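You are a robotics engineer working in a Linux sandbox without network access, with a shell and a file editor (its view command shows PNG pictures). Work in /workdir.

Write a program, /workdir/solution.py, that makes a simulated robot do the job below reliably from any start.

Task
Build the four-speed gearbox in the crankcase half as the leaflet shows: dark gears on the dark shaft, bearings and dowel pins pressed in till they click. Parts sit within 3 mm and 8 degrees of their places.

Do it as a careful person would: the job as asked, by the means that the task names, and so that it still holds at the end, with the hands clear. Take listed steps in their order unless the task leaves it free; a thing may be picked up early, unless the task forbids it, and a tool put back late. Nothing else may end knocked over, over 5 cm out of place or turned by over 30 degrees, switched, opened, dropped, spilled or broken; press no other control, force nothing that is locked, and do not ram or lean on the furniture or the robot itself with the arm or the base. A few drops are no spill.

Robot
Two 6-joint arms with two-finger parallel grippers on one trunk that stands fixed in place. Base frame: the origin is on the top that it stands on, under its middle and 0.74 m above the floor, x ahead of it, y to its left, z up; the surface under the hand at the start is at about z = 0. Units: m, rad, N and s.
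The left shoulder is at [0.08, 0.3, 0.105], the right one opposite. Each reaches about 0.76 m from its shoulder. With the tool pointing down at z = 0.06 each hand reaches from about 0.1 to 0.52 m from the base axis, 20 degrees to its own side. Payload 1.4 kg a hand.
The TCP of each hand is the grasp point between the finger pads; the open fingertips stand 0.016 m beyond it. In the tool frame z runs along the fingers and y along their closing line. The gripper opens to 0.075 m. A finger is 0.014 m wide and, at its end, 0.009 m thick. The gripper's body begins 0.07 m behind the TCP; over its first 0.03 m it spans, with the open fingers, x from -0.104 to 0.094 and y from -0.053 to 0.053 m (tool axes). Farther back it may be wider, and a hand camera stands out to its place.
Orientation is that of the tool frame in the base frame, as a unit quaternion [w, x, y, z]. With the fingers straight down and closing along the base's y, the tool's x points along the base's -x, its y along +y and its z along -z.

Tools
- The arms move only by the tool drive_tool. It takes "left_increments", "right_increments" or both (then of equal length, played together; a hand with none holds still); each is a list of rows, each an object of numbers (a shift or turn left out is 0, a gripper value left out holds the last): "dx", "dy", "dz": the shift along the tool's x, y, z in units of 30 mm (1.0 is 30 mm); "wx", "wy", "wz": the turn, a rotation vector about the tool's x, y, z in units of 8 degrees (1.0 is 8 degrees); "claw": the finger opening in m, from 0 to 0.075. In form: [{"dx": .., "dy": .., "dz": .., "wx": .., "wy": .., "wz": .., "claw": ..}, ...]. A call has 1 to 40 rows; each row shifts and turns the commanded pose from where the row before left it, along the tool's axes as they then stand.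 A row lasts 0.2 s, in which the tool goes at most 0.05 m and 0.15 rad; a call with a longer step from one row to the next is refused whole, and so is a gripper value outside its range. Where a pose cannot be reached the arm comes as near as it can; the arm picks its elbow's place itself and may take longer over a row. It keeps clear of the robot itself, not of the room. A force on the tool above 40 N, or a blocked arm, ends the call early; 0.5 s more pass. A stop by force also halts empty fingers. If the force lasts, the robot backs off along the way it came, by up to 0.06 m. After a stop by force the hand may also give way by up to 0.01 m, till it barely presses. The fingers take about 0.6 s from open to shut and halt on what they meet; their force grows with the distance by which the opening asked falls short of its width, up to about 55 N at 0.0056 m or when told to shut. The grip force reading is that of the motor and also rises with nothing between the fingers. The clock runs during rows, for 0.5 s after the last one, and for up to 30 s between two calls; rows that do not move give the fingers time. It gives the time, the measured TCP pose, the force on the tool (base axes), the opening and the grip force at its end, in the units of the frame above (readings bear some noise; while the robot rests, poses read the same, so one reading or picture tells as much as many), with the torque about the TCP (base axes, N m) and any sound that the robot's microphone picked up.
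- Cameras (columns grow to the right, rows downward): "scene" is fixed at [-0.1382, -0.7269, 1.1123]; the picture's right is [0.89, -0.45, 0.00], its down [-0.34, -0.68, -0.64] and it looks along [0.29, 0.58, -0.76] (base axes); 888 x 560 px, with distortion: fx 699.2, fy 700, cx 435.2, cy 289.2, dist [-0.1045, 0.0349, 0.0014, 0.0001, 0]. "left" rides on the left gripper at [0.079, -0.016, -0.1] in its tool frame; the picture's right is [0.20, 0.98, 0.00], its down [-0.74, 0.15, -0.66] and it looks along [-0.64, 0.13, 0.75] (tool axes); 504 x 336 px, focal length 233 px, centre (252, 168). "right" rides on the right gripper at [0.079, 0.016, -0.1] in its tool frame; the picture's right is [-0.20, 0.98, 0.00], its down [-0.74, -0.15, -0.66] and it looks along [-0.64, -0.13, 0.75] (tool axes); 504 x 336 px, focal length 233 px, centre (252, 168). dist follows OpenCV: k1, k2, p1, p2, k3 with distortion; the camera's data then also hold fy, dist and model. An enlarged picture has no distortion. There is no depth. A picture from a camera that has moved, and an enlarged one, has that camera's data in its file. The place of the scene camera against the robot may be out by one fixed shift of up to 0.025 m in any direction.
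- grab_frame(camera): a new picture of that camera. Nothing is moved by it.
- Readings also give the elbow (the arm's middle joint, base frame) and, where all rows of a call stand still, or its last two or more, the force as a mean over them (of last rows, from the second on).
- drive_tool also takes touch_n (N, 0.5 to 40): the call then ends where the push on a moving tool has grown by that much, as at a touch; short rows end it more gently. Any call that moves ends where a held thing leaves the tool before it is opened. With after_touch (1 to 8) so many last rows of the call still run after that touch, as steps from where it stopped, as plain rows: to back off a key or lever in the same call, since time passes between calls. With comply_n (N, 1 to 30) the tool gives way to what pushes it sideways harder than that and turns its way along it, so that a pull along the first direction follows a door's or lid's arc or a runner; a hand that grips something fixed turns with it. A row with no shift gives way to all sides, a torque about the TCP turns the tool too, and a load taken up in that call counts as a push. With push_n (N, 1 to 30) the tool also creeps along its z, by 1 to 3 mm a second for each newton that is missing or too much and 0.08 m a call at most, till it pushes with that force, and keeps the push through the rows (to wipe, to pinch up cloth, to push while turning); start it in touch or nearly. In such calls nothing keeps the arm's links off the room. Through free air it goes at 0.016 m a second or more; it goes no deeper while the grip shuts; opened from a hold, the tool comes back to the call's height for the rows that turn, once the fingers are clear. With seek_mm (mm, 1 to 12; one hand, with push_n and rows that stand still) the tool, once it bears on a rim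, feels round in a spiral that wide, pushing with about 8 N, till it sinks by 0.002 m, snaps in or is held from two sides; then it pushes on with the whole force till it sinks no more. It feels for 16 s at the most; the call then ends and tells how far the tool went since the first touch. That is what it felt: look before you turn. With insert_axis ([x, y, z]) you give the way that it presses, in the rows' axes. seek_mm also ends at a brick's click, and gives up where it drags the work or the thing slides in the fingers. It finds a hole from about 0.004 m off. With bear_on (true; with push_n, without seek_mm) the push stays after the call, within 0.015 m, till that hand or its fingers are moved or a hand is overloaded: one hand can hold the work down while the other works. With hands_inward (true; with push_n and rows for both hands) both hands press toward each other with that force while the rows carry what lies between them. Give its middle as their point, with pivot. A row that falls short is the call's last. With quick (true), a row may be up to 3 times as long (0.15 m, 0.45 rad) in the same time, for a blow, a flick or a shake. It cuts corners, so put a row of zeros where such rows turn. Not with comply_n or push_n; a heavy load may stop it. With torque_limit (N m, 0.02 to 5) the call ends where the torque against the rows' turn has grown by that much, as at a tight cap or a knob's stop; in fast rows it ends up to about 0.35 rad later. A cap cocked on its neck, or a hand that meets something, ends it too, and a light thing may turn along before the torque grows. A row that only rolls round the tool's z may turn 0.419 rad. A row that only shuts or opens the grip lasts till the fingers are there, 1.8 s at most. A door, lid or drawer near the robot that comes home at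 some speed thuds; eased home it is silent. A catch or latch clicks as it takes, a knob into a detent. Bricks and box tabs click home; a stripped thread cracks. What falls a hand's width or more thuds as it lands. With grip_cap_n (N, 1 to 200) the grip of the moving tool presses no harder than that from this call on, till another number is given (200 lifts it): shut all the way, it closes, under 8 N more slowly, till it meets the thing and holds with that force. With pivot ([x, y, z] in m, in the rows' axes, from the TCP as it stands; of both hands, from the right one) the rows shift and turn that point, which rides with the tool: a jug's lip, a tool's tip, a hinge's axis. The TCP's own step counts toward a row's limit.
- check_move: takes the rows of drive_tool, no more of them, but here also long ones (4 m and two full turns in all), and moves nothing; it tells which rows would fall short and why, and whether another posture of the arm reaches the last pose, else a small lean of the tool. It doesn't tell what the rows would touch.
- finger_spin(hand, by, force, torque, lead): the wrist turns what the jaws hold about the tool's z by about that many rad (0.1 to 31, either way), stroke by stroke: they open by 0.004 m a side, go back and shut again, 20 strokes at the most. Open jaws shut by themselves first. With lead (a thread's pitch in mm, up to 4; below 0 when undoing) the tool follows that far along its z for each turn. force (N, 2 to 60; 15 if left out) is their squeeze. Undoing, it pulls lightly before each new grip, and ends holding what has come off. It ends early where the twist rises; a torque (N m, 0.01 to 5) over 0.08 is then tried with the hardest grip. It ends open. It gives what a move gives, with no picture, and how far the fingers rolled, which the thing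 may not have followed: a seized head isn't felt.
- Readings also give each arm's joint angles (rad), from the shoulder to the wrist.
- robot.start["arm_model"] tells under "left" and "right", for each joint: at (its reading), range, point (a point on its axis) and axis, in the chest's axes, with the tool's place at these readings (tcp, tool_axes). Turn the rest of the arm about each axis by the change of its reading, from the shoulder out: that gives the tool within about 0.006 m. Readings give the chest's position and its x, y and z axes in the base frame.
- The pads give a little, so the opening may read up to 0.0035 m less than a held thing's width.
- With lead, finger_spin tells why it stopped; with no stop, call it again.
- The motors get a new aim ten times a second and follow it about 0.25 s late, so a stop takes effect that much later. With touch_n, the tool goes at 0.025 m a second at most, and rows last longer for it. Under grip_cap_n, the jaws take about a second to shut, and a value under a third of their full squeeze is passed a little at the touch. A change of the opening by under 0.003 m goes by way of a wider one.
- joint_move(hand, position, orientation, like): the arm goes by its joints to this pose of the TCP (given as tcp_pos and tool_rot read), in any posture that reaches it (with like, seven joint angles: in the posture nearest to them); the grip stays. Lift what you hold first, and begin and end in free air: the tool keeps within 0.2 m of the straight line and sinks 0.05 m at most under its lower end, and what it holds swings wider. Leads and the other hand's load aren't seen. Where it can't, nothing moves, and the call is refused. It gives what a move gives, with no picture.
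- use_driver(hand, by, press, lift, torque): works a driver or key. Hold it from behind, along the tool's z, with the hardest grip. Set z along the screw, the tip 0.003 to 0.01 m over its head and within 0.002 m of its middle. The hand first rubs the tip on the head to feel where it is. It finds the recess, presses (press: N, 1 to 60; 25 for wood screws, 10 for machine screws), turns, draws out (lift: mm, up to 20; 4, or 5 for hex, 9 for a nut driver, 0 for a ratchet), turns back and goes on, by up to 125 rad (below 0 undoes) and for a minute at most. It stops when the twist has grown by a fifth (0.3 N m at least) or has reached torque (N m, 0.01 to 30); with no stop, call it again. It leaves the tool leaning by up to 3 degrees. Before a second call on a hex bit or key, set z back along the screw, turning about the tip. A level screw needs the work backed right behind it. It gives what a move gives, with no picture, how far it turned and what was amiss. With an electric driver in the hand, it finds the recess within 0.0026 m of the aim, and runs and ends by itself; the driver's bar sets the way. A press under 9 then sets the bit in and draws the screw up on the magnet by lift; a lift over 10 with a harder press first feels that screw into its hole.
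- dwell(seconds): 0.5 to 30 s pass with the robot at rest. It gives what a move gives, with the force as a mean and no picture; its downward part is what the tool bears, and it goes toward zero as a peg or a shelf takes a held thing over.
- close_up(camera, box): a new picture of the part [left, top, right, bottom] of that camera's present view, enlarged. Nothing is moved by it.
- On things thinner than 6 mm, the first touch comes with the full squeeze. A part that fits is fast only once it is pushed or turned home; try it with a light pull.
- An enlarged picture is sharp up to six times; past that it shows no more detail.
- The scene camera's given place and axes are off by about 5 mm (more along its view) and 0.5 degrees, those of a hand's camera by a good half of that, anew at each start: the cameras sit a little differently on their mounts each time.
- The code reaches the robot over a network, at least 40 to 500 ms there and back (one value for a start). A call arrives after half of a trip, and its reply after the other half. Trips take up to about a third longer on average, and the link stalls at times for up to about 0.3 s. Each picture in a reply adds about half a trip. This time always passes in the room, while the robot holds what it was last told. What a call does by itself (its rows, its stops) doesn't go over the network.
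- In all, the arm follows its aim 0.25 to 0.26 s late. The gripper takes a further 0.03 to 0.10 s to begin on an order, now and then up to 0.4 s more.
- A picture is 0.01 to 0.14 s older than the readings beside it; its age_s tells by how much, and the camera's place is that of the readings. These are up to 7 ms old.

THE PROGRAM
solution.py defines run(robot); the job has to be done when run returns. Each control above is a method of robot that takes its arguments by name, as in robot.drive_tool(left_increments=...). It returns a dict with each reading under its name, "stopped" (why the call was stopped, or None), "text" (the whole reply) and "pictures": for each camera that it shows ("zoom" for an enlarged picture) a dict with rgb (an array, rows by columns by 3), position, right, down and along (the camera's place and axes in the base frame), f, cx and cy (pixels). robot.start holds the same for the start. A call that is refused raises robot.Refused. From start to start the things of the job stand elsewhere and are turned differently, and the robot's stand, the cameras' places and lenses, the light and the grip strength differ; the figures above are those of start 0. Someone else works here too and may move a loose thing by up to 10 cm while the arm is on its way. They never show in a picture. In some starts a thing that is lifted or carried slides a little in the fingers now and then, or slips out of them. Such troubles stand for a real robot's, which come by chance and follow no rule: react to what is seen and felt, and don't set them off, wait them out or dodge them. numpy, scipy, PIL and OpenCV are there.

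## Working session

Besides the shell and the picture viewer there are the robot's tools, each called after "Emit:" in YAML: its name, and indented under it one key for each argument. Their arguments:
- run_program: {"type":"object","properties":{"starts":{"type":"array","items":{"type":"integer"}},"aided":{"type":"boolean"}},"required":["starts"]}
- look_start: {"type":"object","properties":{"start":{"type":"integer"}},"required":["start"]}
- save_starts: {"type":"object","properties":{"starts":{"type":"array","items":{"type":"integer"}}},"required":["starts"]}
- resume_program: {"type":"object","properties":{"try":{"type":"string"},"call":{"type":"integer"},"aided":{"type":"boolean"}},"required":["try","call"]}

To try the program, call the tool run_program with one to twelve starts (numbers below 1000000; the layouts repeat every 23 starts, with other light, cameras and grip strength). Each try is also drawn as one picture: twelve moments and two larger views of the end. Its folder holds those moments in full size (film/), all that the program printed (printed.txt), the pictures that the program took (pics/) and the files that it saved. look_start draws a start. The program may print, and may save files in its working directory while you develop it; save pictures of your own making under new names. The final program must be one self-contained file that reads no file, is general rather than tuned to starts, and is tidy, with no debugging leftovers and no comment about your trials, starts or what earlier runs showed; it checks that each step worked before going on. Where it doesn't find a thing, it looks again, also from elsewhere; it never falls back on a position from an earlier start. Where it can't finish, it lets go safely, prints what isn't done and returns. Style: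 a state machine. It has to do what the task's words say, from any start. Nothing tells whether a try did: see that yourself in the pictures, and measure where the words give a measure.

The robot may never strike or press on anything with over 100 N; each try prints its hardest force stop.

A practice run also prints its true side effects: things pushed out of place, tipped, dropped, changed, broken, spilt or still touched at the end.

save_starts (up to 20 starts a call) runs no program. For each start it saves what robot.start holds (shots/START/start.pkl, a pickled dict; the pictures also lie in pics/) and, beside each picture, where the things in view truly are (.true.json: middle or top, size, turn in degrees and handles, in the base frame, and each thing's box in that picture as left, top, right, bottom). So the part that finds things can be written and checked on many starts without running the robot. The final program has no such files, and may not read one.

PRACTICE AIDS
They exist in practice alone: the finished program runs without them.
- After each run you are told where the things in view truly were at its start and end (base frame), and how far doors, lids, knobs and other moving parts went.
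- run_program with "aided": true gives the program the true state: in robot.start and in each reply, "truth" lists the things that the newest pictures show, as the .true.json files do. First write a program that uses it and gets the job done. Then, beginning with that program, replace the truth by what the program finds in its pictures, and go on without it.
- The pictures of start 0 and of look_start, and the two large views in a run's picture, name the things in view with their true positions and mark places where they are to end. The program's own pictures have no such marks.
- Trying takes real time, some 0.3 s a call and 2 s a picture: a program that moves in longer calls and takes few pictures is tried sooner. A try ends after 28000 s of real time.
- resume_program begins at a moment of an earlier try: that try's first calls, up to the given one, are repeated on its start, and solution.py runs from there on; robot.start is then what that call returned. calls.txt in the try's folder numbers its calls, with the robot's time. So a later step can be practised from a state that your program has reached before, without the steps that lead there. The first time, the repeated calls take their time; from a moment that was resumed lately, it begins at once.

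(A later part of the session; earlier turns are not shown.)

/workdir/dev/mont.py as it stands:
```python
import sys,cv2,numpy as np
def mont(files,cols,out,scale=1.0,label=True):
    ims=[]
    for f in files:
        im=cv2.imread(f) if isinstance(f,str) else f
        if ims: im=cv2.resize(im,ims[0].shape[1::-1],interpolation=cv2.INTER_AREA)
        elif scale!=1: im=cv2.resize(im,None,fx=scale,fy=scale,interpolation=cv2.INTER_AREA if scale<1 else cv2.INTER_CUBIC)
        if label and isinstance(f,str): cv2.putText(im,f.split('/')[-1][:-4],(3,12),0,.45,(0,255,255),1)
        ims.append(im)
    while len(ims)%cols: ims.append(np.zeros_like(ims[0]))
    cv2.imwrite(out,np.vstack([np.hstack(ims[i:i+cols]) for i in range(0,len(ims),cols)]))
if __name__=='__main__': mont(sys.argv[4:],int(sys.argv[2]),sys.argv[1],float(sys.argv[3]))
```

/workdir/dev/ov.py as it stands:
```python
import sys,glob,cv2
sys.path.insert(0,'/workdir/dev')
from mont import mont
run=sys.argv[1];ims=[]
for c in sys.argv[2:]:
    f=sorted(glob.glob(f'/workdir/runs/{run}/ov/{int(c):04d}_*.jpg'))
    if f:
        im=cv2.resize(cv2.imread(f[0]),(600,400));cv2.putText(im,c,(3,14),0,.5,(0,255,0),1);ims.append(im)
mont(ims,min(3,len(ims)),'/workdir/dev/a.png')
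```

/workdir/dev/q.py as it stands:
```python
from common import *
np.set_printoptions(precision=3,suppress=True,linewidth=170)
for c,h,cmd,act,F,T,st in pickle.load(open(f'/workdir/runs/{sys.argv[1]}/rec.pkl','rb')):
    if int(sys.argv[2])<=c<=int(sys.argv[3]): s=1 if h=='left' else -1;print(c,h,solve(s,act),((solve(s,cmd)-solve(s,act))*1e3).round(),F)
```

View /workdir/start0/pics/000_scene.png

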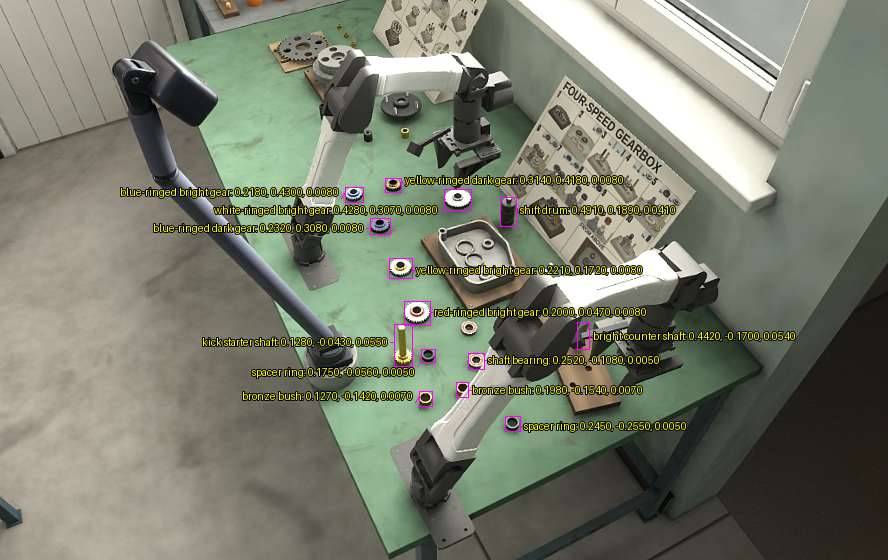

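```bash
cd /workdir && ls runs/012_start1 runs/012_start1/film; python3 dev/ins.py 012_start[16]; grep -v "nudge\|  \. " runs/012_start1/log.txt | cut -c1-220 | sed -n 1,110p
```

```text
runs/012_start1:
calls.txt
film
film.png
log.txt
ov
pics
printed.txt
rec.pkl
solution.py
state00.pkl
state01.pkl

runs/012_start1/film:
00_0s.png
01_14s.png
02_39s.png
03_60s.png
04_82s.png
05_110s.png
06_140s.png
07_181s.png
08_214s.png
09_252s.png
10_312s.png
11_349s.png
012_start1
 SEARCH
66 (bearing, main) l t10 s7 [-0.6 1.4 -3.3]F4 h5.7 PRESS T0[26 35]
104 (bearing, counter) l t15 s7 EXC@124:GRASP"the grip is not the part's width") ['grasp:1652']
126 (bearing, counter) l t15 s7 EXC@146:GRASP"the grip is not the part's width") ['grasp:1652']
148 (bearing, counter) l t15 s7 EXC@168:GRASP"the grip is not the part's width") ['grasp:1652'] RETIRE
012_start6
 SEARCH
69 (bearing, main) r t10 s7 [-0.7 0.4 -2.5]F3 [-0.8 0.5 -2.5]F4 [-0.8 0.2 -2.5]F4 h6.5 PRESS click10 T0[26 35]
104 (bearing, counter) r t5 s7 EXC@113:GRASP'the part is not seen in the fingers') ['grasp:165 [-0.7 -0. -0.5]F5 [-1. -0.5 -0.7]F5 [-0.9 1.2 -0.4]F5 [-0.4 -0.1 -0.3]F3 [-0.3 -0.4 -0.2]F6 [-1. 1.2 -0.3]F5 [-1.1 0.9 -0.7]F5 [0.1 -0.5 -0.5]F5 [-0.1 0.9 -0.6]F5 [-0.1 -0.4 -0. ]F6 [-0.7 0.1 -0.1]F5 [-0.9 -0.3 -0.2]F4 [-0.7 -1.1 -0.4]F4 [-0.7 -1.1 -0.1]F6 EXC@205:ENTER'the part does not enter') ['enter:1725'] [-1.1 -0.5 -0.6]F4 [-0.9 -0.3 -0.8]F4 [-0.7 0.4 -0.9]F5 [-1.1 -0.6 -0.6]F5 [0.1 0.3 -0.3]F4 [0.2 0.5 -0.2]F5 [0.1 -0.1 0.2]F4 [-0.3 0.4 -0.4]F4 [-0.2 0.4 -0.4]F6 [0. 1.1 -0.4]F6 [-0.3 -0.6 0.1]F5 [-0.5 -0.1 -0.4]F6 [-0.3 0.2 -0.1]F5 [-0.4 0.6 -0.2]F4 EXC@306:ENTER'the part does not enter') ['enter:1725'] [-0.2 -1.2 -0.7]F5 [-0.3 0. -0.5]F5 [-0.1 0.2 -0.4]F4 [-0.2 -0.4 -0.5]F4 [-0.1 0.2 -0.5]F5 [-0. 0.3 -0.2]F4 [-1. -0.3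 -0.3]F5 [-0.2 0. -0.1]F5 [0.2 -0.3 -0. ]F4 [-0.5 -0.7 0. ]F4 [-0.3 0.7 0.1]F5 [-0.1 0.5 -0. ]F4 EXC@415:ENTER'the part does not enter') ['enter:1725'] [0.1 -0.3 -0.4]F3 [0.1 -0.4 -0.4]F5 [-0.4 0. -0.2]F3 [-0.4 -0.1 -0.3]F6 [-0.7 0.6 -0.4]F4 [0.1 0.6 -0.3]F4 [-0.4 -0. 0. ]F4 [-0.6 0.6 -0.6]F4 [-0.7 -0.7 -0. ]F5 [-0.1 0.6 -0.2]F5 [-0.1 0.3 -0.1]F4 [-0. -0.7 -0.1]F5 [-0.2 0.4 -0.1]F5 [-0.2 0.6 -0.4]F5 EXC@527:ENTER'the part does not enter') ['enter:1725'] RETIRE
   0    0.0 SURVEY 
   7   13.8   case [346.7 112.5   0. ] card [545.7 112.5   0. ] missing ['bearing', 'main shaft', 'counter shaft', 'kick shaft', 'white bright gear', 'red bright gear', 'red dark gear', 'yellow bright gear', 'yellow dark
   7   13.8    
   7   13.8 SEARCH 
  23   81.5   fit Fingers q0.73 n284 d [-2.1  1.5  2.1] [-0.2 -0.   0. ] at [-2.1  1.5  2.1] z [-0.   0.2]
  24   81.5   fit Case q0.61 n848 d [1.8 7.7 8.8] [ 0.3 -3.   5.2] at [348.4 120.2   8.8] z [-3.  -0.4]
  24   81.5   fit Case q0.75 n854 d [ 5.7 11.7  5.3] [ 1.7 -1.2  6.2] at [352.4 124.2   5.3] z [-1.1 -1.7]
  25   81.5   fit Case q0.74 n854 d [ 0.1  0.2 -0.2] [0.2 0.  0.2] at [346.8 112.8  -0.2] z [ 0.  -0.2]
  30  100.8   fit Fingers q0.83 n284 d [ 2.5 -4.7 -2.6] [ 0.  -0.   0.1] at [ 2.5 -4.7 -2.6] z [-0. -0.]
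  31  100.8   fit Case q0.57 n918 d [28.  -6.6 14.4] [-1.4 -2.3  5.9] at [374.6 106.   14.4] z [-2.3  1.3]
  31  100.8   fit Case q0.79 n930 d [34.7 -7.3  8.7] [-0.8 -3.9  7.1] at [381.4 105.2   8.7] z [-4.   0.6]
  32  100.8   fit Case q0.78 n935 d [ 0.3 -0.1 -0.1] [ 0.1 -0.2  0.2] at [346.9 112.5  -0.1] z [-0.2 -0.1]
  66  192.5   case [346.7 112.5   0. ] card [545.7 112.5   0. ] missing ['red dark gear']
  66  192.5    bearing [231. 250.] 197; bearing [ 133. -179.] 139; main shaft [473. -63.] 88; counter shaft [ 453. -114.] 129; kick shaft [123. -78.] 100; white bright gear [382. 311.] 174; red bright gear [485. 491.] 18
  66  192.5 CHOOSE ('bearing', 'main')
  66  192.5   plan left  cost 6.1 tilt 10.0 spins -48.0 -71.8 short 7.6 from [231.1 249.7] to [346.5 153.   26. ]
  66  192.5 APPROACH 
  68  199.4   fit bearing q0.74 n248 d [-1.1 -0.9  2.1] [  0.2   0.1 -14.3] at [230.  248.8   2.1] z [ 0.1 -0.3]
  68  199.4    truth [244. 238.   5.] tilt 0 z [0. 9.]
  68  199.4 GRASP 
  69  201.7   centre True 0 [ 0.1 -0.2] h -0.7
  71  203.1   fit bearing q0.77 n241 d [-0.8  0.2  0.7] [0.  0.1 7.2] at [229.4 249.4   0.7] z [ 0.1 -0.1]
  72  205.0   centre True 1 [-0.8 -0.4] h 0.5
  75  208.1   fit bearing q0.76 n206 d [0.2 0.4 0.3] [ 0.2 -0.1  9.4] at [228.6 249.8  23.1] z [-0.3  0. ]
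  75  208.1   hold [ 1.1  0.2 20.4] [-9.3 -0.7] w 30.0
  75  208.1 CARRY 
  77  212.5   fit Case q0.77 n592 d [-2.2 -5.1 -0.9] [-0.4 -0.2  0.2] at [344.4 107.4  -0.9] z [-0.2  0.4]
  78  212.5   fit bearing q0.76 n207 d [-0.   0.1  0.1] [0.  0.1 0.1] at [350.1 158.3  59.1] z [-0.  -0.5]
  79  216.1   hold [ 1.2  0.2 20.3] [-9.4 -0.7] w 30.0
  79  216.1 ALIGN 
  79  216.1   centre True 0 [-0.5 -0.6] h -0.2
  80  216.1   fit Case q0.76 n560 d [-0.5 -0.6 -0.1] [-0.1 -0.1  0.1] at [346.2 112.   -0.1] z [-0.1  0.1]
  83  220.9   centre True 3 [-0.2 -0.4] h 0.4
  83  220.9 ENTER 
  84  223.1   lower [-0.6  1.4 -3.3] aim -7.0 F [-1.8  0.7  3.8]
  84  223.1   height 5.7
  84  223.1 INSERT 
  84  223.1   height 5.7
  84  223.1 RELEASE 
  87  227.2 PRESS 
  89  230.0   fit Case q0.78 n595 d [ 0.2  1.  -0. ] [ 0.3 -0.2 -0.1] at [346.8 113.6  -0. ] z [-0.2 -0.3]
  92  234.7   centre True 2 [0.4 0.3] h 1.0
  93  236.7   lower [-0.2 -0.7  0.4] aim 0.0 F [-1.2  1.8  1.9]
  94  238.3   bear 10 [-0.3 -0.8  8. ] [346.  152.8  51. ] False
  95  240.0   bear 17 [-0.3 -0.8 17.1] [345.7 151.8  49.3] False
  96  241.6   bear 23 [ 0.9 -2.3 21. ] [344.6 151.4  48.1] False
  97  243.2   bear 28 [ 0.9  0.8 25.7] [343.7 151.5  45.8] False
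  98  244.8   bear 33 [-0.5  0.2 30.3] [343.8 152.2  42.5] False
 102  250.1 CHECK 
 103  250.1   fit Case q0.75 n831 d [ 0.7 -0.1  1.4] [-0.1 -0.2  0.1] at [347.4 112.5   1.4] z [-0.2  0.1]
 104  250.1   fit bearing q0.64 n223 d [ 0.  -0.1  1.3] [-0.  -0.1 -7.6] at [346.6 153.   27.3] z [-0.1  0.1]
 104  250.1    truth [360. 142.  31.] tilt 0 z [26. 35.]
 104  250.1 CHOOSE ('bearing', 'counter')
 104  250.1   plan left  cost 6.0 tilt 15.0 spins -60.0 -83.8 short 7.6 from [ 133.1 -179.1] to [346.7 112.5  26. ]
 104  250.1 APPROACH 
 106  257.6   fit bearing q0.74 n249 d [ 2.6 -2.1  6.3] [-0.9  0.9 -8.3] at [ 135.7 -181.2    6.3] z [0.6 1.1]
 106  257.6    truth [ 148. -187.    5.] tilt 0 z [0. 9.]
 106  257.6 GRASP 
 114  268.7   centre False 7 [1.8 0.6] h 26.0
 116  270.9   fit bearing q0.80 n244 d [0.3 1.2 0.3] [-0.1  0.7 -0.2] at [ 134.2 -176.6    0.3] z [0.6 0.2]
 123  279.9   centre False 7 [ 4.3 -2.4] h 35.3
 124  281.1   EXC Interrupted("the grip is not the part's width") ['grasp:1652']
 124  281.1 RECOVER 
 126  283.6 CHOOSE ('bearing', 'counter')
 126  283.6   plan left  cost 5.9 tilt 15.0 spins -60.0 -83.8 short 7.6 from [ 134.7 -176.4] to [346.7 112.5  26. ]
 126  283.6 APPROACH 
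 128  286.9   fit bearing q0.57 n252 d [-0.8 -1.3 -2.2] [2.  0.1 1.8] at [ 134.  -177.7   -2.2] z [ 0.6 -1.9]
 128  286.9    truth [ 148. -187.    5.] tilt 0 z [0. 9.]
 128  286.9 GRASP 
 136  298.3   centre False 7 [ 5.7 -4. ] h 32.9
 138  300.8   fit bearing q0.80 n246 d [-1.7  1.   1.8] [-0.4  0.5 -1.8] at [ 132.5 -177.5    1.8] z [0.4 0.5]
 145  309.7   centre False 7 [ 7.8 -5.1] h 34.7
 146  310.9   EXC Interrupted("the grip is not the part's width") ['grasp:1652']
 146  310.9 RECOVER 
 148  313.3 CHOOSE ('bearing', 'counter')
 148  313.3   plan left  cost 6.0 tilt 15.0 spins -48.0 -83.8 short 7.6 from [ 132.6 -177.3] to [346.7 112.5  26. ]
 148  313.3 APPROACH 
 150  316.6   fit bearing q0.74 n252 d [ 0.  -0.5  0.5] [-0.2  0.5  9.8] at [ 132.6 -177.8    0.5] z [0.4 0.3]
 150  316.6    truth [ 148. -187.    5.] tilt 0 z [0. 9.]
 150  316.6 GRASP 
 158  328.0   centre False 7 [ 7.  -6.6] h 33.6
 160  330.4   fit bearing q0.79 n245 d [-0.1  0.4 -0.3] [-0.2  0.6 13.8] at [ 132.6 -177.2   -0.3] z [0.4 0.4]
 167  339.5   centre False 7 [ 3.3 -7.5] h 27.8
 168  340.9   EXC Interrupted("the grip is not the part's width") ['grasp:1652']
 168  340.9 RECOVER 
 168  340.9 RETIRE 
 169  348.4 Not done: bearing (counter).
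Not done: main shaft (main).
Not done: counter shaft (counter).
Not done: white bright gear (counter).
Not done: kick shaft (kick).
Not done: red dark gear (main).
Not done: red bright gear (counter).
Not done: yellow dark gear (main).
Not done: yellow bright gear (count
 169  348.4 calib left [-0.3  0.5  0.3  3.9 -2.2 -7.6  0.   0.5  0.2 -0.2 -0.  -0.   0.3] [ 4.3 12.5 -3. ] [ 0.2 -1.1  0.1]
 169  348.4 calib right [-0.2  0.1  0.1  1.7  1.   5.5 -0.1  0.  -0.   0.  -0.   0.   0.1] [-10.2   8.2  -0.1] [-0.1 -0.  -0.1]
```

```bash
cd /workdir && sed -n '/ 106  257.6 GRASP/,/ 126  283.6 CHOOSE/p' runs/012_start1/log.txt | cut -c1-220; python3 dev/q.py 012_start1 104 124; grep -n "" runs/012_start1/calls.txt | sed -n 105,112p | cut -c1-400
```

```text
 106  257.6 GRASP 
 107  260.4     . drive l 5  p [ 127.3 -210.2   67.8] F [-0.4 -0.8  0.7] w 45.7 0.1  
 108  261.5     . drive l 2  p [ 127.2 -211.2   69.7] F [-0.7  2.9 -1.2] w 45.7 0.1  
 108  261.5     nudge [40.6 -0.   0. ] got [ -0.3   2.3 -11.    5.4  -2.    1.7] sag [-1.1  1.7  0.5 -4.8  0.1  1.8] band [ 4.9 17.7 13.2 11.5 10.1  7. ]
 109  262.7     . drive l 2  p [ 127.4 -213.    74.5] F [-1.5  4.3 -1.3] w 45.7 0.0  
 109  262.7     nudge [44.1 -0.   0. ] got [  0.6   2.9 -22.8  11.7   1.7  -0.2] sag [-1.1  1.7  0.5 -4.8  0.1  1.8] band [ 4.9 17.7 13.2 11.5 10.1  7. ]
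 110  263.9     . drive l 2  p [ 127.4 -213.1   74.7] F [-0.1 -0.6 -0.4] w 45.7 0.0  
 110  263.9     nudge [53.1  6.4  0. ] got [ 0.   0.9 -2.4  1.5  0.   0. ] sag [-1.1  1.7  0.5 -4.8  0.1  1.8] band [ 4.9 17.7 13.2 11.5 10.1  7. ]
 111  265.1     . drive l 2  p [ 127.5 -213.1   74.7] F [-0.5 -0.4  0.4] w 45.7 0.1  
 111  265.1     nudge [53.5  6.7  0. ] got [-0.2  0.1 -0.1  0.  -0.1 -0.2] sag [-1.1  1.7  0.5 -4.8  0.1  1.8] band [ 4.9 17.7 13.2 11.5 10.1  7. ]
 112  266.3     . drive l 2  p [ 127.7 -213.    74.6] F [ 0.3  1.5 -1.4] w 45.7 0.1  
 112  266.3     nudge [53.5  6.8  0. ] got [-0.4 -0.6  1.5 -0.9 -0.2 -0.4] sag [-1.1  1.7  0.5 -4.8  0.1  1.8] band [ 4.9 17.7 13.2 11.5 10.1  7. ]
 113  267.5     . drive l 2  p [ 127.8 -213.    74.6] F [-0.6  1.7 -1.3] w 45.7 0.1  
 113  267.5     nudge [53.3  6.5  0. ] got [-0.2  0.1 -0.1  0.  -0.1 -0.2] sag [-1.1  1.7  0.5 -4.8  0.1  1.8] band [ 4.9 17.7 13.2 11.5 10.1  7. ]
 114  268.7     . drive l 2  p [ 127.8 -213.1   74.6] F [-1.   1.7 -0.8] w 45.7 0.2  
 114  268.7     nudge [53.3  6.6  0. ] got [ 0.   0.7 -1.2  0.5  0.   0. ] sag [-1.1  1.7  0.5 -4.8  0.1  1.8] band [ 4.9 17.7 13.2 11.5 10.1  7. ]
 114  268.7   centre False 7 [1.8 0.6] h 26.0
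 115  270.9     . drive l 7  p [ 131.  -214.6   72.2] F [ 0.   1.7 -0.2] w 45.7 0.1  
 116  270.9   fit bearing q0.80 n244 d [0.3 1.2 0.3] [-0.1  0.7 -0.2] at [ 134.2 -176.6    0.3] z [0.6 0.2]
 117  272.6     . drive l 2  p [ 131.2 -214.6   72.1] F [-0.3  2.4 -0.2] w 45.7 0.0  
 117  272.6     nudge [73.3 18.5 -9.9] got [-0.1 -0.5  1.5  0.9  1.4  0.4] sag [-1.1  1.7  2.9 -5.6  0.1  1.8] band [ 4.9 17.7 14.  11.7 10.1  7. ]
 118  273.9     . drive l 2  p [ 131.2 -214.6   72. ] F [-0.6  2.2  0.2] w 45.7 0.0  
 118  273.9     nudge [ 73.1  16.4 -11.5] got [ 0.  -0.   0.5 -0.4  0.   0. ] sag [-1.1  1.7  2.9 -5.6  0.1  1.8] band [ 4.9 17.7 14.  11.7 10.1  7. ]
 119  275.1     . drive l 2  p [ 131.3 -214.6   71.9] F [-0.2  2.   0.2] w 45.7 0.0  
 119  275.1     nudge [ 72.9  16.4 -11.5] got [-0.2  0.   0.4 -0.4 -0.1 -0.2] sag [-1.1  1.7  2.9 -5.6  0.1  1.8] band [ 4.9 17.7 14.  11.7 10.1  7. ]
 120  276.3     . drive l 2  p [ 131.5 -214.6   71.9] F [0.4 0.6 1.1] w 45.7 0.0  
 120  276.3     nudge [ 72.7  16.4 -12. ] got [-0.4  0.1 -0.2  0.1 -0.2 -0.4] sag [-1.1  1.7  2.9 -5.6  0.1  1.8] band [ 4.9 17.7 14.  11.7 10.1  7. ]
 121  277.5     . drive l 2  p [ 131.4 -214.6   71.4] F [0.2 0.5 0.5] w 45.7 0.1  
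 121  277.5     nudge [ 72.7  16.6 -13. ] got [ 0.2 -0.3  2.5 -2.2  0.1  0.2] sag [-1.1  1.7  2.9 -5.6  0.1  1.8] band [ 4.9 17.7 14.  11.7 10.1  7. ]
 122  278.7     . drive l 2  p [ 131.5 -214.6   71.3] F [0.  0.3 0.4] w 45.7 0.1  
 122  278.7     nudge [ 71.6  16.6 -12.5] got [-0.8  1.6 -2.6  2.1 -1.9 -0.3] sag [-1.1  1.7  2.9 -5.6  0.1  1.8] band [ 4.9 17.7 14.  11.7 10.1  7. ]
 123  279.9     . drive l 2  p [ 131.5 -214.6   71.2] F [-0.3  1.5 -0.5] w 45.7 0.1  
 123  279.9     nudge [ 71.5  16.6 -12.8] got [ 0.  -0.   0.5 -0.4  0.   0. ] sag [-1.1  1.7  2.9 -5.6  0.1  1.8] band [ 4.9 17.7 14.  11.7 10.1  7. ]
 123  279.9   centre False 7 [ 4.3 -2.4] h 35.3
 124  281.1     . drive l 1  p [ 131.6 -214.6   71. ] F [-0.7  1.3  0.3] w 0.3 45.1  
 124  281.1   EXC Interrupted("the grip is not the part's width") ['grasp:1652']
 124  281.1 RECOVER 
 125  282.3     . drive l 1  p [ 131.6 -214.6   70.9] F [0.1 1.7 0. ] w 39.8 0.1  
 126  283.6     . drive l 2  p [ 133.4 -218.    92. ] F [ 0.  -1.7 -0.5] w 39.8 0.1  
 126  283.6 CHOOSE ('bearing', 'counter')
105 left [1.45  0.863 0.765 1.172 1.689 0.504] [ -0.  22. 100. -84.  13.  11.] [0.4, 1.0, -0.2]
107 left [1.438 0.846 0.853 1.094 1.693 0.506] [ -7.  11.  71. -67.   9.   7.] [-0.4, -0.8, 0.7]
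108 left [1.437 0.849 0.842 1.099 1.691 0.508] [ -1.  58.  11. -10.   2.   0.] [-0.7, 2.9, -1.2]
109 left [1.438 0.851 0.82  1.111 1.692 0.508] [ -2.  61.  23. -16.  -2.   2.] [-1.5, 4.3, -1.3]
110 left [1.438 0.852 0.817 1.112 1.692 0.508] [-1. 72.  3. 12.  0.  2.] [-0.1, -0.6, -0.4]
111 left [1.438 0.852 0.817 1.112 1.692 0.508] [-1. 73.  0. 14.  0.  2.] [-0.5, -0.4, 0.4]
112 left [1.437 0.852 0.819 1.111 1.692 0.507] [-1. 73. -1. 14.  0.  2.] [0.3, 1.5, -1.4]
113 left [1.437 0.852 0.819 1.111 1.692 0.507] [-1. 72.  1. 13.  0.  2.] [-0.6, 1.7, -1.3]
114 left [1.437 0.852 0.817 1.112 1.692 0.507] [-1. 72.  2. 13.  0.  2.] [-1.0, 1.7, -0.8]
115 left [1.432 0.795 0.939 1.004 1.694 0.508] [ -1.  79.  27. -19.  -3.  -4.] [0.0, 1.7, -0.2]
117 left [1.432 0.795 0.939 1.004 1.694 0.508] [ -1.  93.   2.  24. -21.   1.] [-0.3, 2.4, -0.2]
118 left [1.432 0.795 0.939 1.004 1.694 0.508] [ -1.  93.   2.  23. -21.   2.] [-0.6, 2.2, 0.2]
119 left [1.432 0.795 0.94  1.003 1.694 0.507] [ -1.  92.   3.  23. -21.   2.] [-0.2, 2.0, 0.2]
120 left [1.431 0.795 0.939 1.003 1.694 0.507] [ -1.  92.   3.  22. -22.   2.] [0.4, 0.6, 1.1]
121 left [1.431 0.795 0.942 1.001 1.694 0.507] [ -1.  92.   0.  25. -23.   2.] [0.2, 0.5, 0.5]
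122 left [1.431 0.796 0.939 1.003 1.692 0.507] [ -0.  89.   6.  21. -21.   2.] [0.0, 0.3, 0.4]
123 left [1.431 0.796 0.94  1.003 1.692 0.507] [ -1.  91.   2.  24. -23.   2.] [-0.3, 1.5, -0.5]
124 left [1.43  0.796 0.941 1.002 1.692 0.507] [ -1.  91.   1.  24. -23.   2.] [-0.7, 1.3, 0.3]
105:105 257.6 s drive_tool
106:106 257.9 s close_up
107:107 260.4 s drive_tool
108:108 261.5 s drive_tool
109:109 262.7 s drive_tool
110:110 263.9 s drive_tool
111:111 265.1 s drive_tool
112:112 266.3 s drive_tool
```

View /workdir/runs/012_start1/film/10_312s.png

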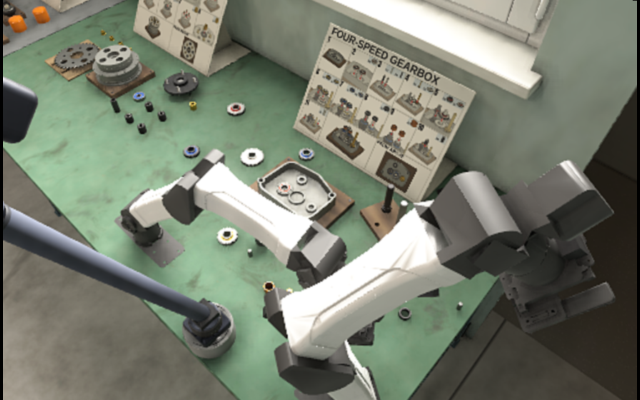

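```bash
cd /workdir && grep -v "nudge" runs/012_start6/log.txt | sed -n "/ 104 .* CHOOSE/,/^ 128 /p" | cut -c1-200; python3 dev/ov.py 012_start6 106 110 113 117 119 121
```

```text
 104  209.9 CHOOSE ('bearing', 'counter')
 104  209.9   plan right  cost 6.5 tilt 5.0 spins -84.0 83.9 short 7.7 from [ 360.9 -476.2] to [ 381.4 -304.    26. ]
 104  209.9 APPROACH 
 105  215.9     . drive r 15  p [ 335.9 -463.3   46.6] F [-0.2  1.2  0.1] w 46.6 0.0  
 106  215.9   fit bearing q0.68 n252 d [ 1.7 -0.2  0.5] [ 0.1 -0.1 15. ] at [ 362.6 -476.4    0.5] z [-0.1 -0.1]
 106  215.9    truth [ 360. -258.   31.] tilt 0 z [26. 35.]
 106  215.9 GRASP 
 107  217.9     . drive r 3  p [ 338.8 -463.    32.7] F [ 0.5 -0.3  0.8] w 46.6 0.1  
 107  217.9   centre True 0 [-0.   1.1] h 1.0
 108  219.2     . drive r 3  p [ 338.  -465.    23.2] F [0.3 0.5 1.2] w 46.6 0.1  
 109  219.2   fit bearing q0.50 n244 d [ 0.5 -0.6 -2.1] [ 1.8 -0.8 -6.4] at [ 361.9 -477.1   -2.1] z [-0.4 -2. ]
 110  220.8     . drive r 2  p [ 338.2 -464.4   16. ] F [-0.6  0.4  0.4] w 46.6 0.1  
 110  220.8   centre True 1 [-0.2 -0. ] h -0.6
 111  222.5     . drive r 1  p [ 338.5 -464.3   16. ] F [-1.7  0.4  1.1] w 30.0 55.3  
 112  224.2     . drive r 5  p [ 338.4 -464.1   34.9] F [-0.6 -0.8 -0.7] w 30.0 56.0  
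 113  224.2   fit bearing q0.50 n210 d [0.5 0.5 1.2] [ 0.3 -1.8  0. ] at [ 362.  -476.6   20.1] z [-1.5 -0.8]
 113  224.2   EXC Interrupted('the part is not seen in the fingers') ['grasp:1658']
 113  224.2 RECOVER 
 114  226.2     . drive r 4  p [ 338.6 -463.8   56.2] F [ 0.1  0.2 -2. ] w 30.0 56.1  
 114  226.2 CARRY 
 115  234.0     . drive r 35  p [ 363.  -303.5   74.7] F [0.1 0.8 0.9] w 30.0 55.7  
 116  234.0   fit Case q0.79 n579 d [0.5 2.7 1.1] [ 0.2 -0.8 -0.2] at [ 381.9 -301.3    1.1] z [-0.8 -0.2]
 117  234.0   fit bearing q0.73 n211 d [-0.  -1.   2.4] [-0.5  1.   1.8] at [ 382.5 -308.6   58.6] z [ 0.1 -0.1]
 118  237.1     . drive r 5  p [ 363.  -299.5   56.8] F [-0.3 -1.  -0.7] w 30.0 55.4  
 118  237.1   hold [ 0.8 -0.  17.6] [-4.4  0.1] w 30.0
 118  237.1 ALIGN 
 118  237.1   centre True 0 [-0.5  0. ] h 0.3
 119  237.1   fit Case q0.79 n543 d [-0.1 -0.1 -0.1] [-0.2 -0.3 -0. ] at [ 381.3 -304.1   -0.1] z [-0.3  0.2]
 119  237.1   centre True 0 [ 0.2 -0.4] h 0.2
 119  237.1 ENTER 
 120  240.1     . drive r 7  p [ 361.7 -299.6   50.8] F [-1.6  0.1  4.8] w 30.0 56.2  
 120  240.1   lower [-0.7 -0.  -0.5] aim -7.0 F [-1.6  0.1  4.8]
 121  241.6     . drive r 4  p [ 362.6 -299.4   55.6] F [ 1.3 -0.5 -1. ] w 30.0 56.2  
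 121  241.6   lower [0.5 0.2 4.5] aim 5.5 F [ 1.3 -0.5 -1. ]
 121  241.6   height 13.5
 121  241.6 ALIGN 
 121  241.6   centre True 0 [-0.4  0.2] h -1.0
 122  241.6   fit Case q0.79 n546 d [ 0.4 -0.1 -0. ] [-0.  -0.3 -0. ] at [ 381.8 -304.    -0. ] z [-0.3  0. ]
 123  241.6   fit bearing q0.71 n213 d [-0.  -0.1  0.1] [0.2 0.  0.3] at [ 382.6 -304.4   39.5] z [0.3 0.1]
 123  241.6   centre True 0 [ 0.1 -0.6] h -1.0
 123  241.6 ENTER 
 124  245.0     . drive r 6  p [ 361.6 -300.    50.5] F [-2.5  0.6  4.9] w 30.0 55.9  
 124  245.0   lower [-1.  -0.5 -0.7] aim -7.0 F [-2.5  0.6  4.9]
 125  246.5     . drive r 4  p [ 362.6 -299.9   56.1] F [ 0.9 -0.7 -2.2] w 30.0 55.9  
 125  246.5   lower [ 0.3 -0.4  5.1] aim 5.5 F [ 0.9 -0.7 -2.2]
 125  246.5   height 14.1
 125  246.5 ALIGN 
 125  246.5   centre True 0 [-0.8  0.8] h -0.4
 126  246.5   fit Case q0.80 n542 d [ 0.  -0.5 -0.2] [-0.  -0.3 -0.1] at [ 381.4 -304.4   -0.2] z [-0.3  0. ]
 127  246.5   fit bearing q0.71 n212 d [-0. -0.  0.] [-0.  -0.1  2.2] at [ 382.6 -304.5   40. ] z [0.4 0. ]
 127  246.5   centre True 0 [0.1 0.6] h -0.5
 127  246.5 ENTER 
 128  249.8     . drive r 6  p [ 361.7 -299.9   50.7] F [-2.3  0.8  5.3] w 30.0 56.0  
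```

View /workdir/dev/a.png

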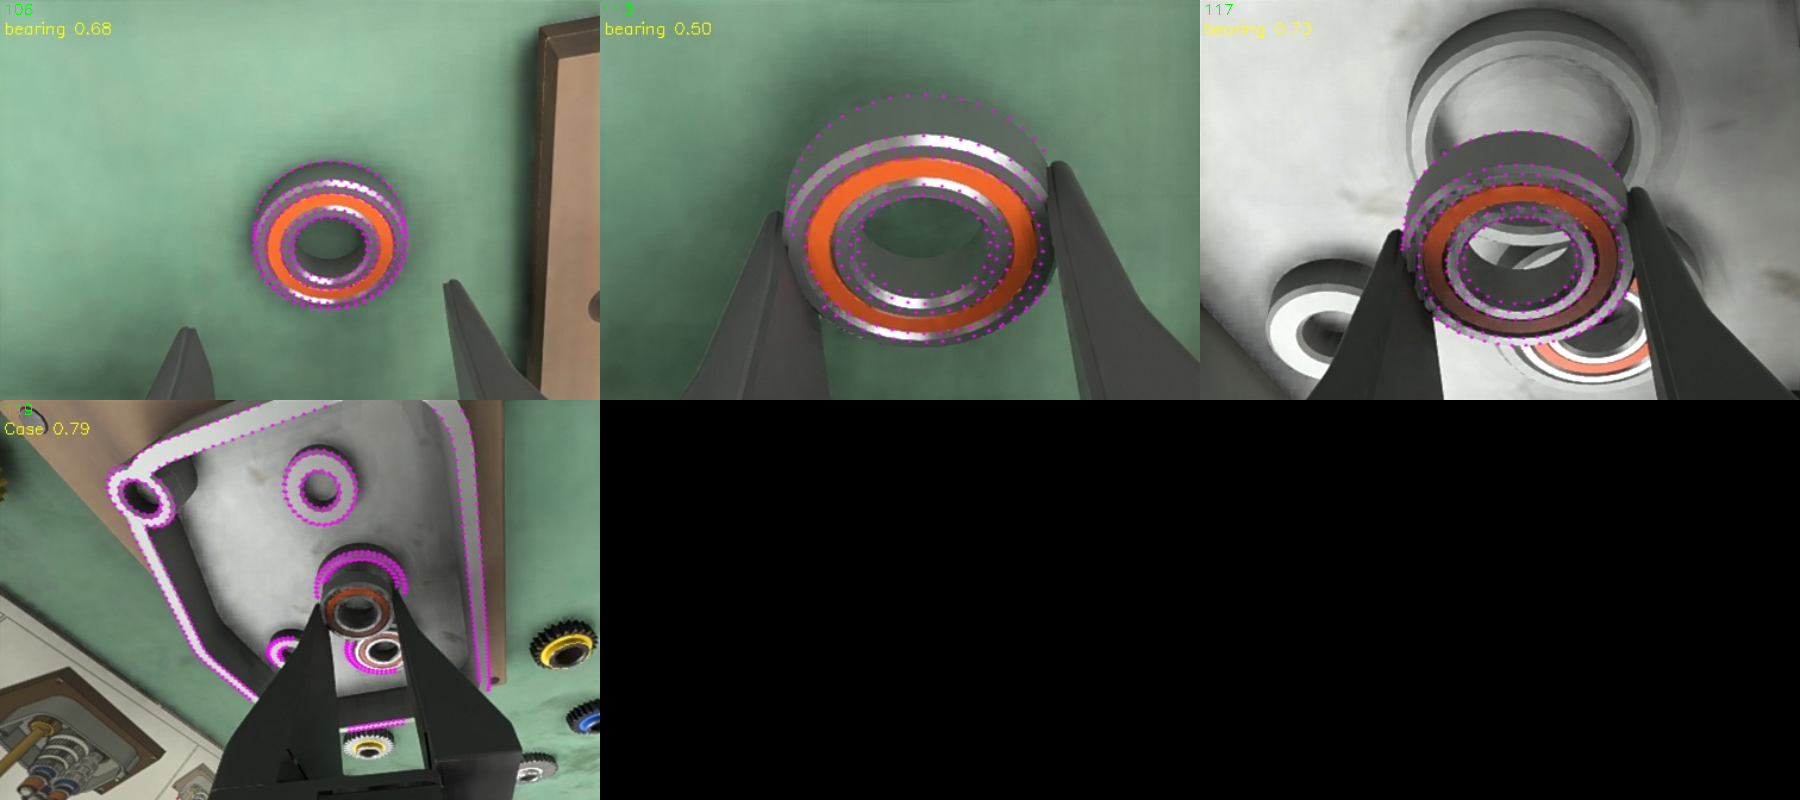

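```bash
cd /workdir && for s in 0 4; do echo == $s; grep -v nudge runs/012_start$s/log.txt | grep -B9 -A12 "TEXT.*left the tool" | grep -v "TEXT\|centre\|fit Case" | cut -c1-210; done
```

```text
== 0
 393  655.9     . drive l 2  p [314.2 416.4  19.6] F [-0.1  0.5  0.5] w 49.3 0.1  
 394  657.0     . drive l 2  p [314.  415.8  18.6] F [ 0.4  0.1 -0.2] w 49.3 0.1  
 395  658.2     . drive l 1  p [313.9 415.8  18.4] F [-1.5  0.3  0.9] w 33.6 55.0  
 396  660.1     . drive l 5  p [314.7 415.8  40.9] F [-0.8  0.9 -1.6] w 33.6 54.6  
 397  660.1   fit yellow dark gear q0.73 n231 d [ 0.  -0.2 -0.1] [ 0.6  0.2 15. ] at [333.9 442.1  22.8] z [ 0.1 -0.4]
 397  660.1   hold [ 2.9  0.1 20.1] [-14.6   0.2] w 33.6
 397  660.1 CARRY 
 398  663.6     . drive l 25  p [333.6 396.7 183.9] F [1.7 1.6 2.2] w 0.0 41.2 stopped in row 9 (left hand): the held thing left the tool; the commanded pose is now the measured one {'stopped in row 9 (left han
 398  663.6   EXC Interrupted('stopped in row 9 (left hand): the held thing left the tool; the commanded pose is now the measured one') ['carry:1682', 'travel:1449', 'follow:831', 'command:815', 'send:795']
 398  663.6 RECOVER 
 399  665.0     . drive l 1  p [333.4 396.8 183.8] F [0.6 0.6 1.2] w 42.7 0.0  
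 400  666.2     . drive l 2  p [333.  396.8 184.2] F [-0.8  0.  -2.3] w 42.7 0.0  
 400  666.2 CHOOSE ('yellow dark gear', 'main')
 400  666.2 SEARCH 
 401  668.7     . drive l 8  p [207.6 349.5 151.1] F [1.6 0.1 1.3] w 74.6 0.0  
 402  668.7   case [378.7 124.5   0. ] card [565.7  99.5   0. ] missing []
 402  668.7    yellow bright gear [240. 196.] 195; yellow dark gear [327. 478.] 79; blue bright gear [238. 455.] 199; blue dark gear [251. 332.] 174; spacer ring [ 263. -232.] 126; spacer ring [198. -29.] 116; 
 402  668.7 CHOOSE ('yellow dark gear', 'main')
 402  668.7   plan left  cost 5.3 tilt 15.0 spins 36.0 -84.2 short 0.0 from [327.  477.7] to [378.8 165.   65. ]
 402  668.7 APPROACH 
--
 408  679.3     . drive l 2  p [309.6 452.6  20.9] F [-0.3  0.1  0.7] w 48.6 0.1  
 409  680.5     . drive l 2  p [309.  451.8  19. ] F [ 0.3 -1.   0.2] w 48.6 0.2  
 410  682.3     . drive l 1  p [308.9 451.8  18.9] F [-1.6 -0.2  0.9] w 34.0 54.9  
 411  684.1     . drive l 5  p [308.8 451.5  41.4] F [ 1.1 -0.1 -2.3] w 34.0 54.8  
 412  684.1   fit yellow dark gear q0.75 n232 d [-0.5  0.3  0. ] [0.2 0.1 0.4] at [327.7 478.4  22.7] z [-0.2 -0.2]
 412  684.1   hold [ 3.3  0.2 20.3] [-15.1  -0.5] w 34.0
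 412  684.1 CARRY 
 413  687.9     . drive l 28  p [322.9 435.8 182.5] F [1.9 1.4 1. ] w 0.0 42.8 stopped in row 9 (left hand): the held thing left the tool; the commanded pose is now the measured one {'stopped in row 9 (left han
 413  687.9   EXC Interrupted('stopped in row 9 (left hand): the held thing left the tool; the commanded pose is now the measured one') ['carry:1682', 'travel:1449', 'follow:831', 'command:815', 'send:795']
 413  687.9 RECOVER 
 414  689.2     . drive l 1  p [323.  435.6 182.5] F [ 0.5 -0.2  0.5] w 43.2 0.0  
 415  690.5     . drive l 2  p [322.8 435.8 186.9] F [-2.2 -2.1 -1.9] w 43.2 0.0  
 415  690.5 CHOOSE ('yellow dark gear', 'main')
 415  690.5 SEARCH 
 416  693.1     . drive l 8  p [206.4 373.6 152.8] F [ 1.2 -0.3  1.2] w 75.2 0.1  
 417  693.1   case [378.7 124.5   0. ] card [565.7  99.5   0. ] missing []
 417  693.1    yellow bright gear [240. 196.] 195; yellow dark gear [350. 483.] 71; blue bright gear [238. 455.] 199; blue dark gear [251. 332.] 174; spacer ring [ 263. -232.] 126; spacer ring [198. -29.] 116; 
 417  693.1 CHOOSE ('yellow dark gear', 'main')
 417  693.1   plan left  cost 5.3 tilt 15.0 spins 24.0 -84.2 short 0.0 from [350.5 483.3] to [378.8 165.   65. ]
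 417  693.1 APPROACH 
== 4
 305  573.5 GRASP 
 306  576.5     . drive l 3  p [213.  242.1  39.1] F [-0.5 -0.2  0.5] w 63.7 0.0  
 307  578.1     . drive l 3  p [212.5 241.6  23.1] F [0.2 0.9 0.8] w 63.7 0.0  
 308  578.1   fit red bright gear q0.91 n300 d [-0.2 -0.2 -0. ] [ 0.2  0.1 10.5] at [207.2 236.8  -0. ] z [ 0.1 -0.1]
 309  580.6     . drive l 2  p [214.6 240.6  21.2] F [ 0.   0.8 -0.1] w 63.7 0.0  
 310  582.5     . drive l 1  p [214.3 241.2  20.2] F [-1.   1.   1.2] w 48.6 51.2  
 311  585.1     . drive l 5  p [214.9 241.5  45.2] F [ 0.4 -0.4  0.5] w 0.0 39.9 stopped in row 5 (left hand): the held thing left the tool; the commanded pose is now the measured one {'stopped in row 5 (left h
 311  585.1   EXC Interrupted('stopped in row 5 (left hand): the held thing left the tool; the commanded pose is now the measured one') ['grasp:1656', 'line:1911', 'line:844', 'follow:831', 'command:815', 'send
 311  585.1 RECOVER 
 312  586.7     . drive l 1  p [214.9 241.4  45.2] F [ 0.5 -0.2  0.7] w 57.7 0.1  
 313  588.2     . drive l 3  p [215.4 241.8  64. ] F [-0.1  0.  -1.4] w 57.7 0.1  
 313  588.2 CHOOSE ('red bright gear', 'counter')
 313  588.2 SEARCH 
 314  591.2     . drive l 10  p [209.4 247.8 180.4] F [-0.5  0.4 -1.9] w 74.9 0.1  
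 315  591.2   case [349.7  93.2   0. ] card [540.7 103.2   0. ] missing []
 315  591.2    red bright gear [207. 236.] 261; yellow bright gear [227. 360.] 184; yellow dark gear [282. -52.] 209; blue bright gear [402. 447.] 187; blue dark gear [400. 375.] 181; spacer ring [193.  14.] 12
 315  591.2 CHOOSE ('red bright gear', 'counter')
 315  591.2   plan left  cost 7.0 tilt 15.0 spins 12.0 -84.1 short 0.0 from [206.6 236.1] to [349.7  93.2  50. ]
 315  591.2 APPROACH 
--
 597 1113.5     . drive l 2  p [ 115.2 -107.8   77.6] F [-0.3  1.7  0. ] w 45.5 0.1  
 598 1114.8     . drive l 2  p [ 114.8 -107.4   74.4] F [-0.7  1.2 -0.3] w 45.5 0.1  
 599 1116.2     . drive l 1  p [ 114.8 -107.4   74.4] F [-1.1  1.2  1.7] w 31.0 52.1  
 600 1118.2     . drive l 5  p [ 115.7 -105.2   93.4] F [-0.6  3.7 -3.6] w 31.0 51.6  
 601 1118.2   fit shift drum q0.71 n184 d [-1.8 -1.   0.4] [-0.   0.7  0.4] at [ 109.5 -107.8   19.1] z [ 0.7 -0.6]
 601 1118.2   hold [ 1.7 -0.9 68.2] [-3.8  1. ] w 31.0
 601 1118.2 CARRY 
 602 1123.3     . drive l 28  p [202.2 -71.6 247.2] F [-1.6 -1.9  2.2] w 0.0 40.4 stopped in row 11 (left hand): the held thing left the tool; the commanded pose is now the measured one {'heard': 'thud', 'stopp
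 602 1123.3   EXC Interrupted('stopped in row 11 (left hand): the held thing left the tool; the commanded pose is now the measured one') ['carry:1682', 'travel:1449', 'follow:831', 'command:815', 'send:795']
 602 1123.3 RECOVER 
 603 1124.7     . drive l 1  p [199.4 -72.8 247.2] F [ 0.4 -1.8  1.2] w 40.0 0.0  
 604 1126.2     . drive l 2  p [198.3 -73.7 254.2] F [-1.3  1.3 -2.4] w 40.0 0.1  
 604 1126.2 CHOOSE ('shift drum', 'drum')
 604 1126.2 SEARCH 
 605 1132.2     . drive l 24  p [262.2 428.  375.4] F [ 0.1  0.1 -1.7] w 40.0 0.0  
 606 1137.4     . drive r 21  p [ 130.8 -163.6  149.9] F [ 0.4 -0.4  0.1] w 75.0 0.1  
 608 1143.3     . drive l 15  p [ 47.1 528.5 376. ] F [ 0.1 -1.3 -2.1] w 40.0 0.1  
 609 1150.6     . drive r 31  p [  34.  -533.9  378.4] F [ 0.   0.2 -1.9] w 75.0 0.1  
 616 1167.5     . drive l 15  p [258.9 426.  377.6] F [-0.1 -0.4 -2. ] w 40.0 0.1  
 617 1171.5     . drive r 15  p [ 251.4 -431.7  379.2] F [-0.3  0.3 -1.5] w 75.0 0.0  
```

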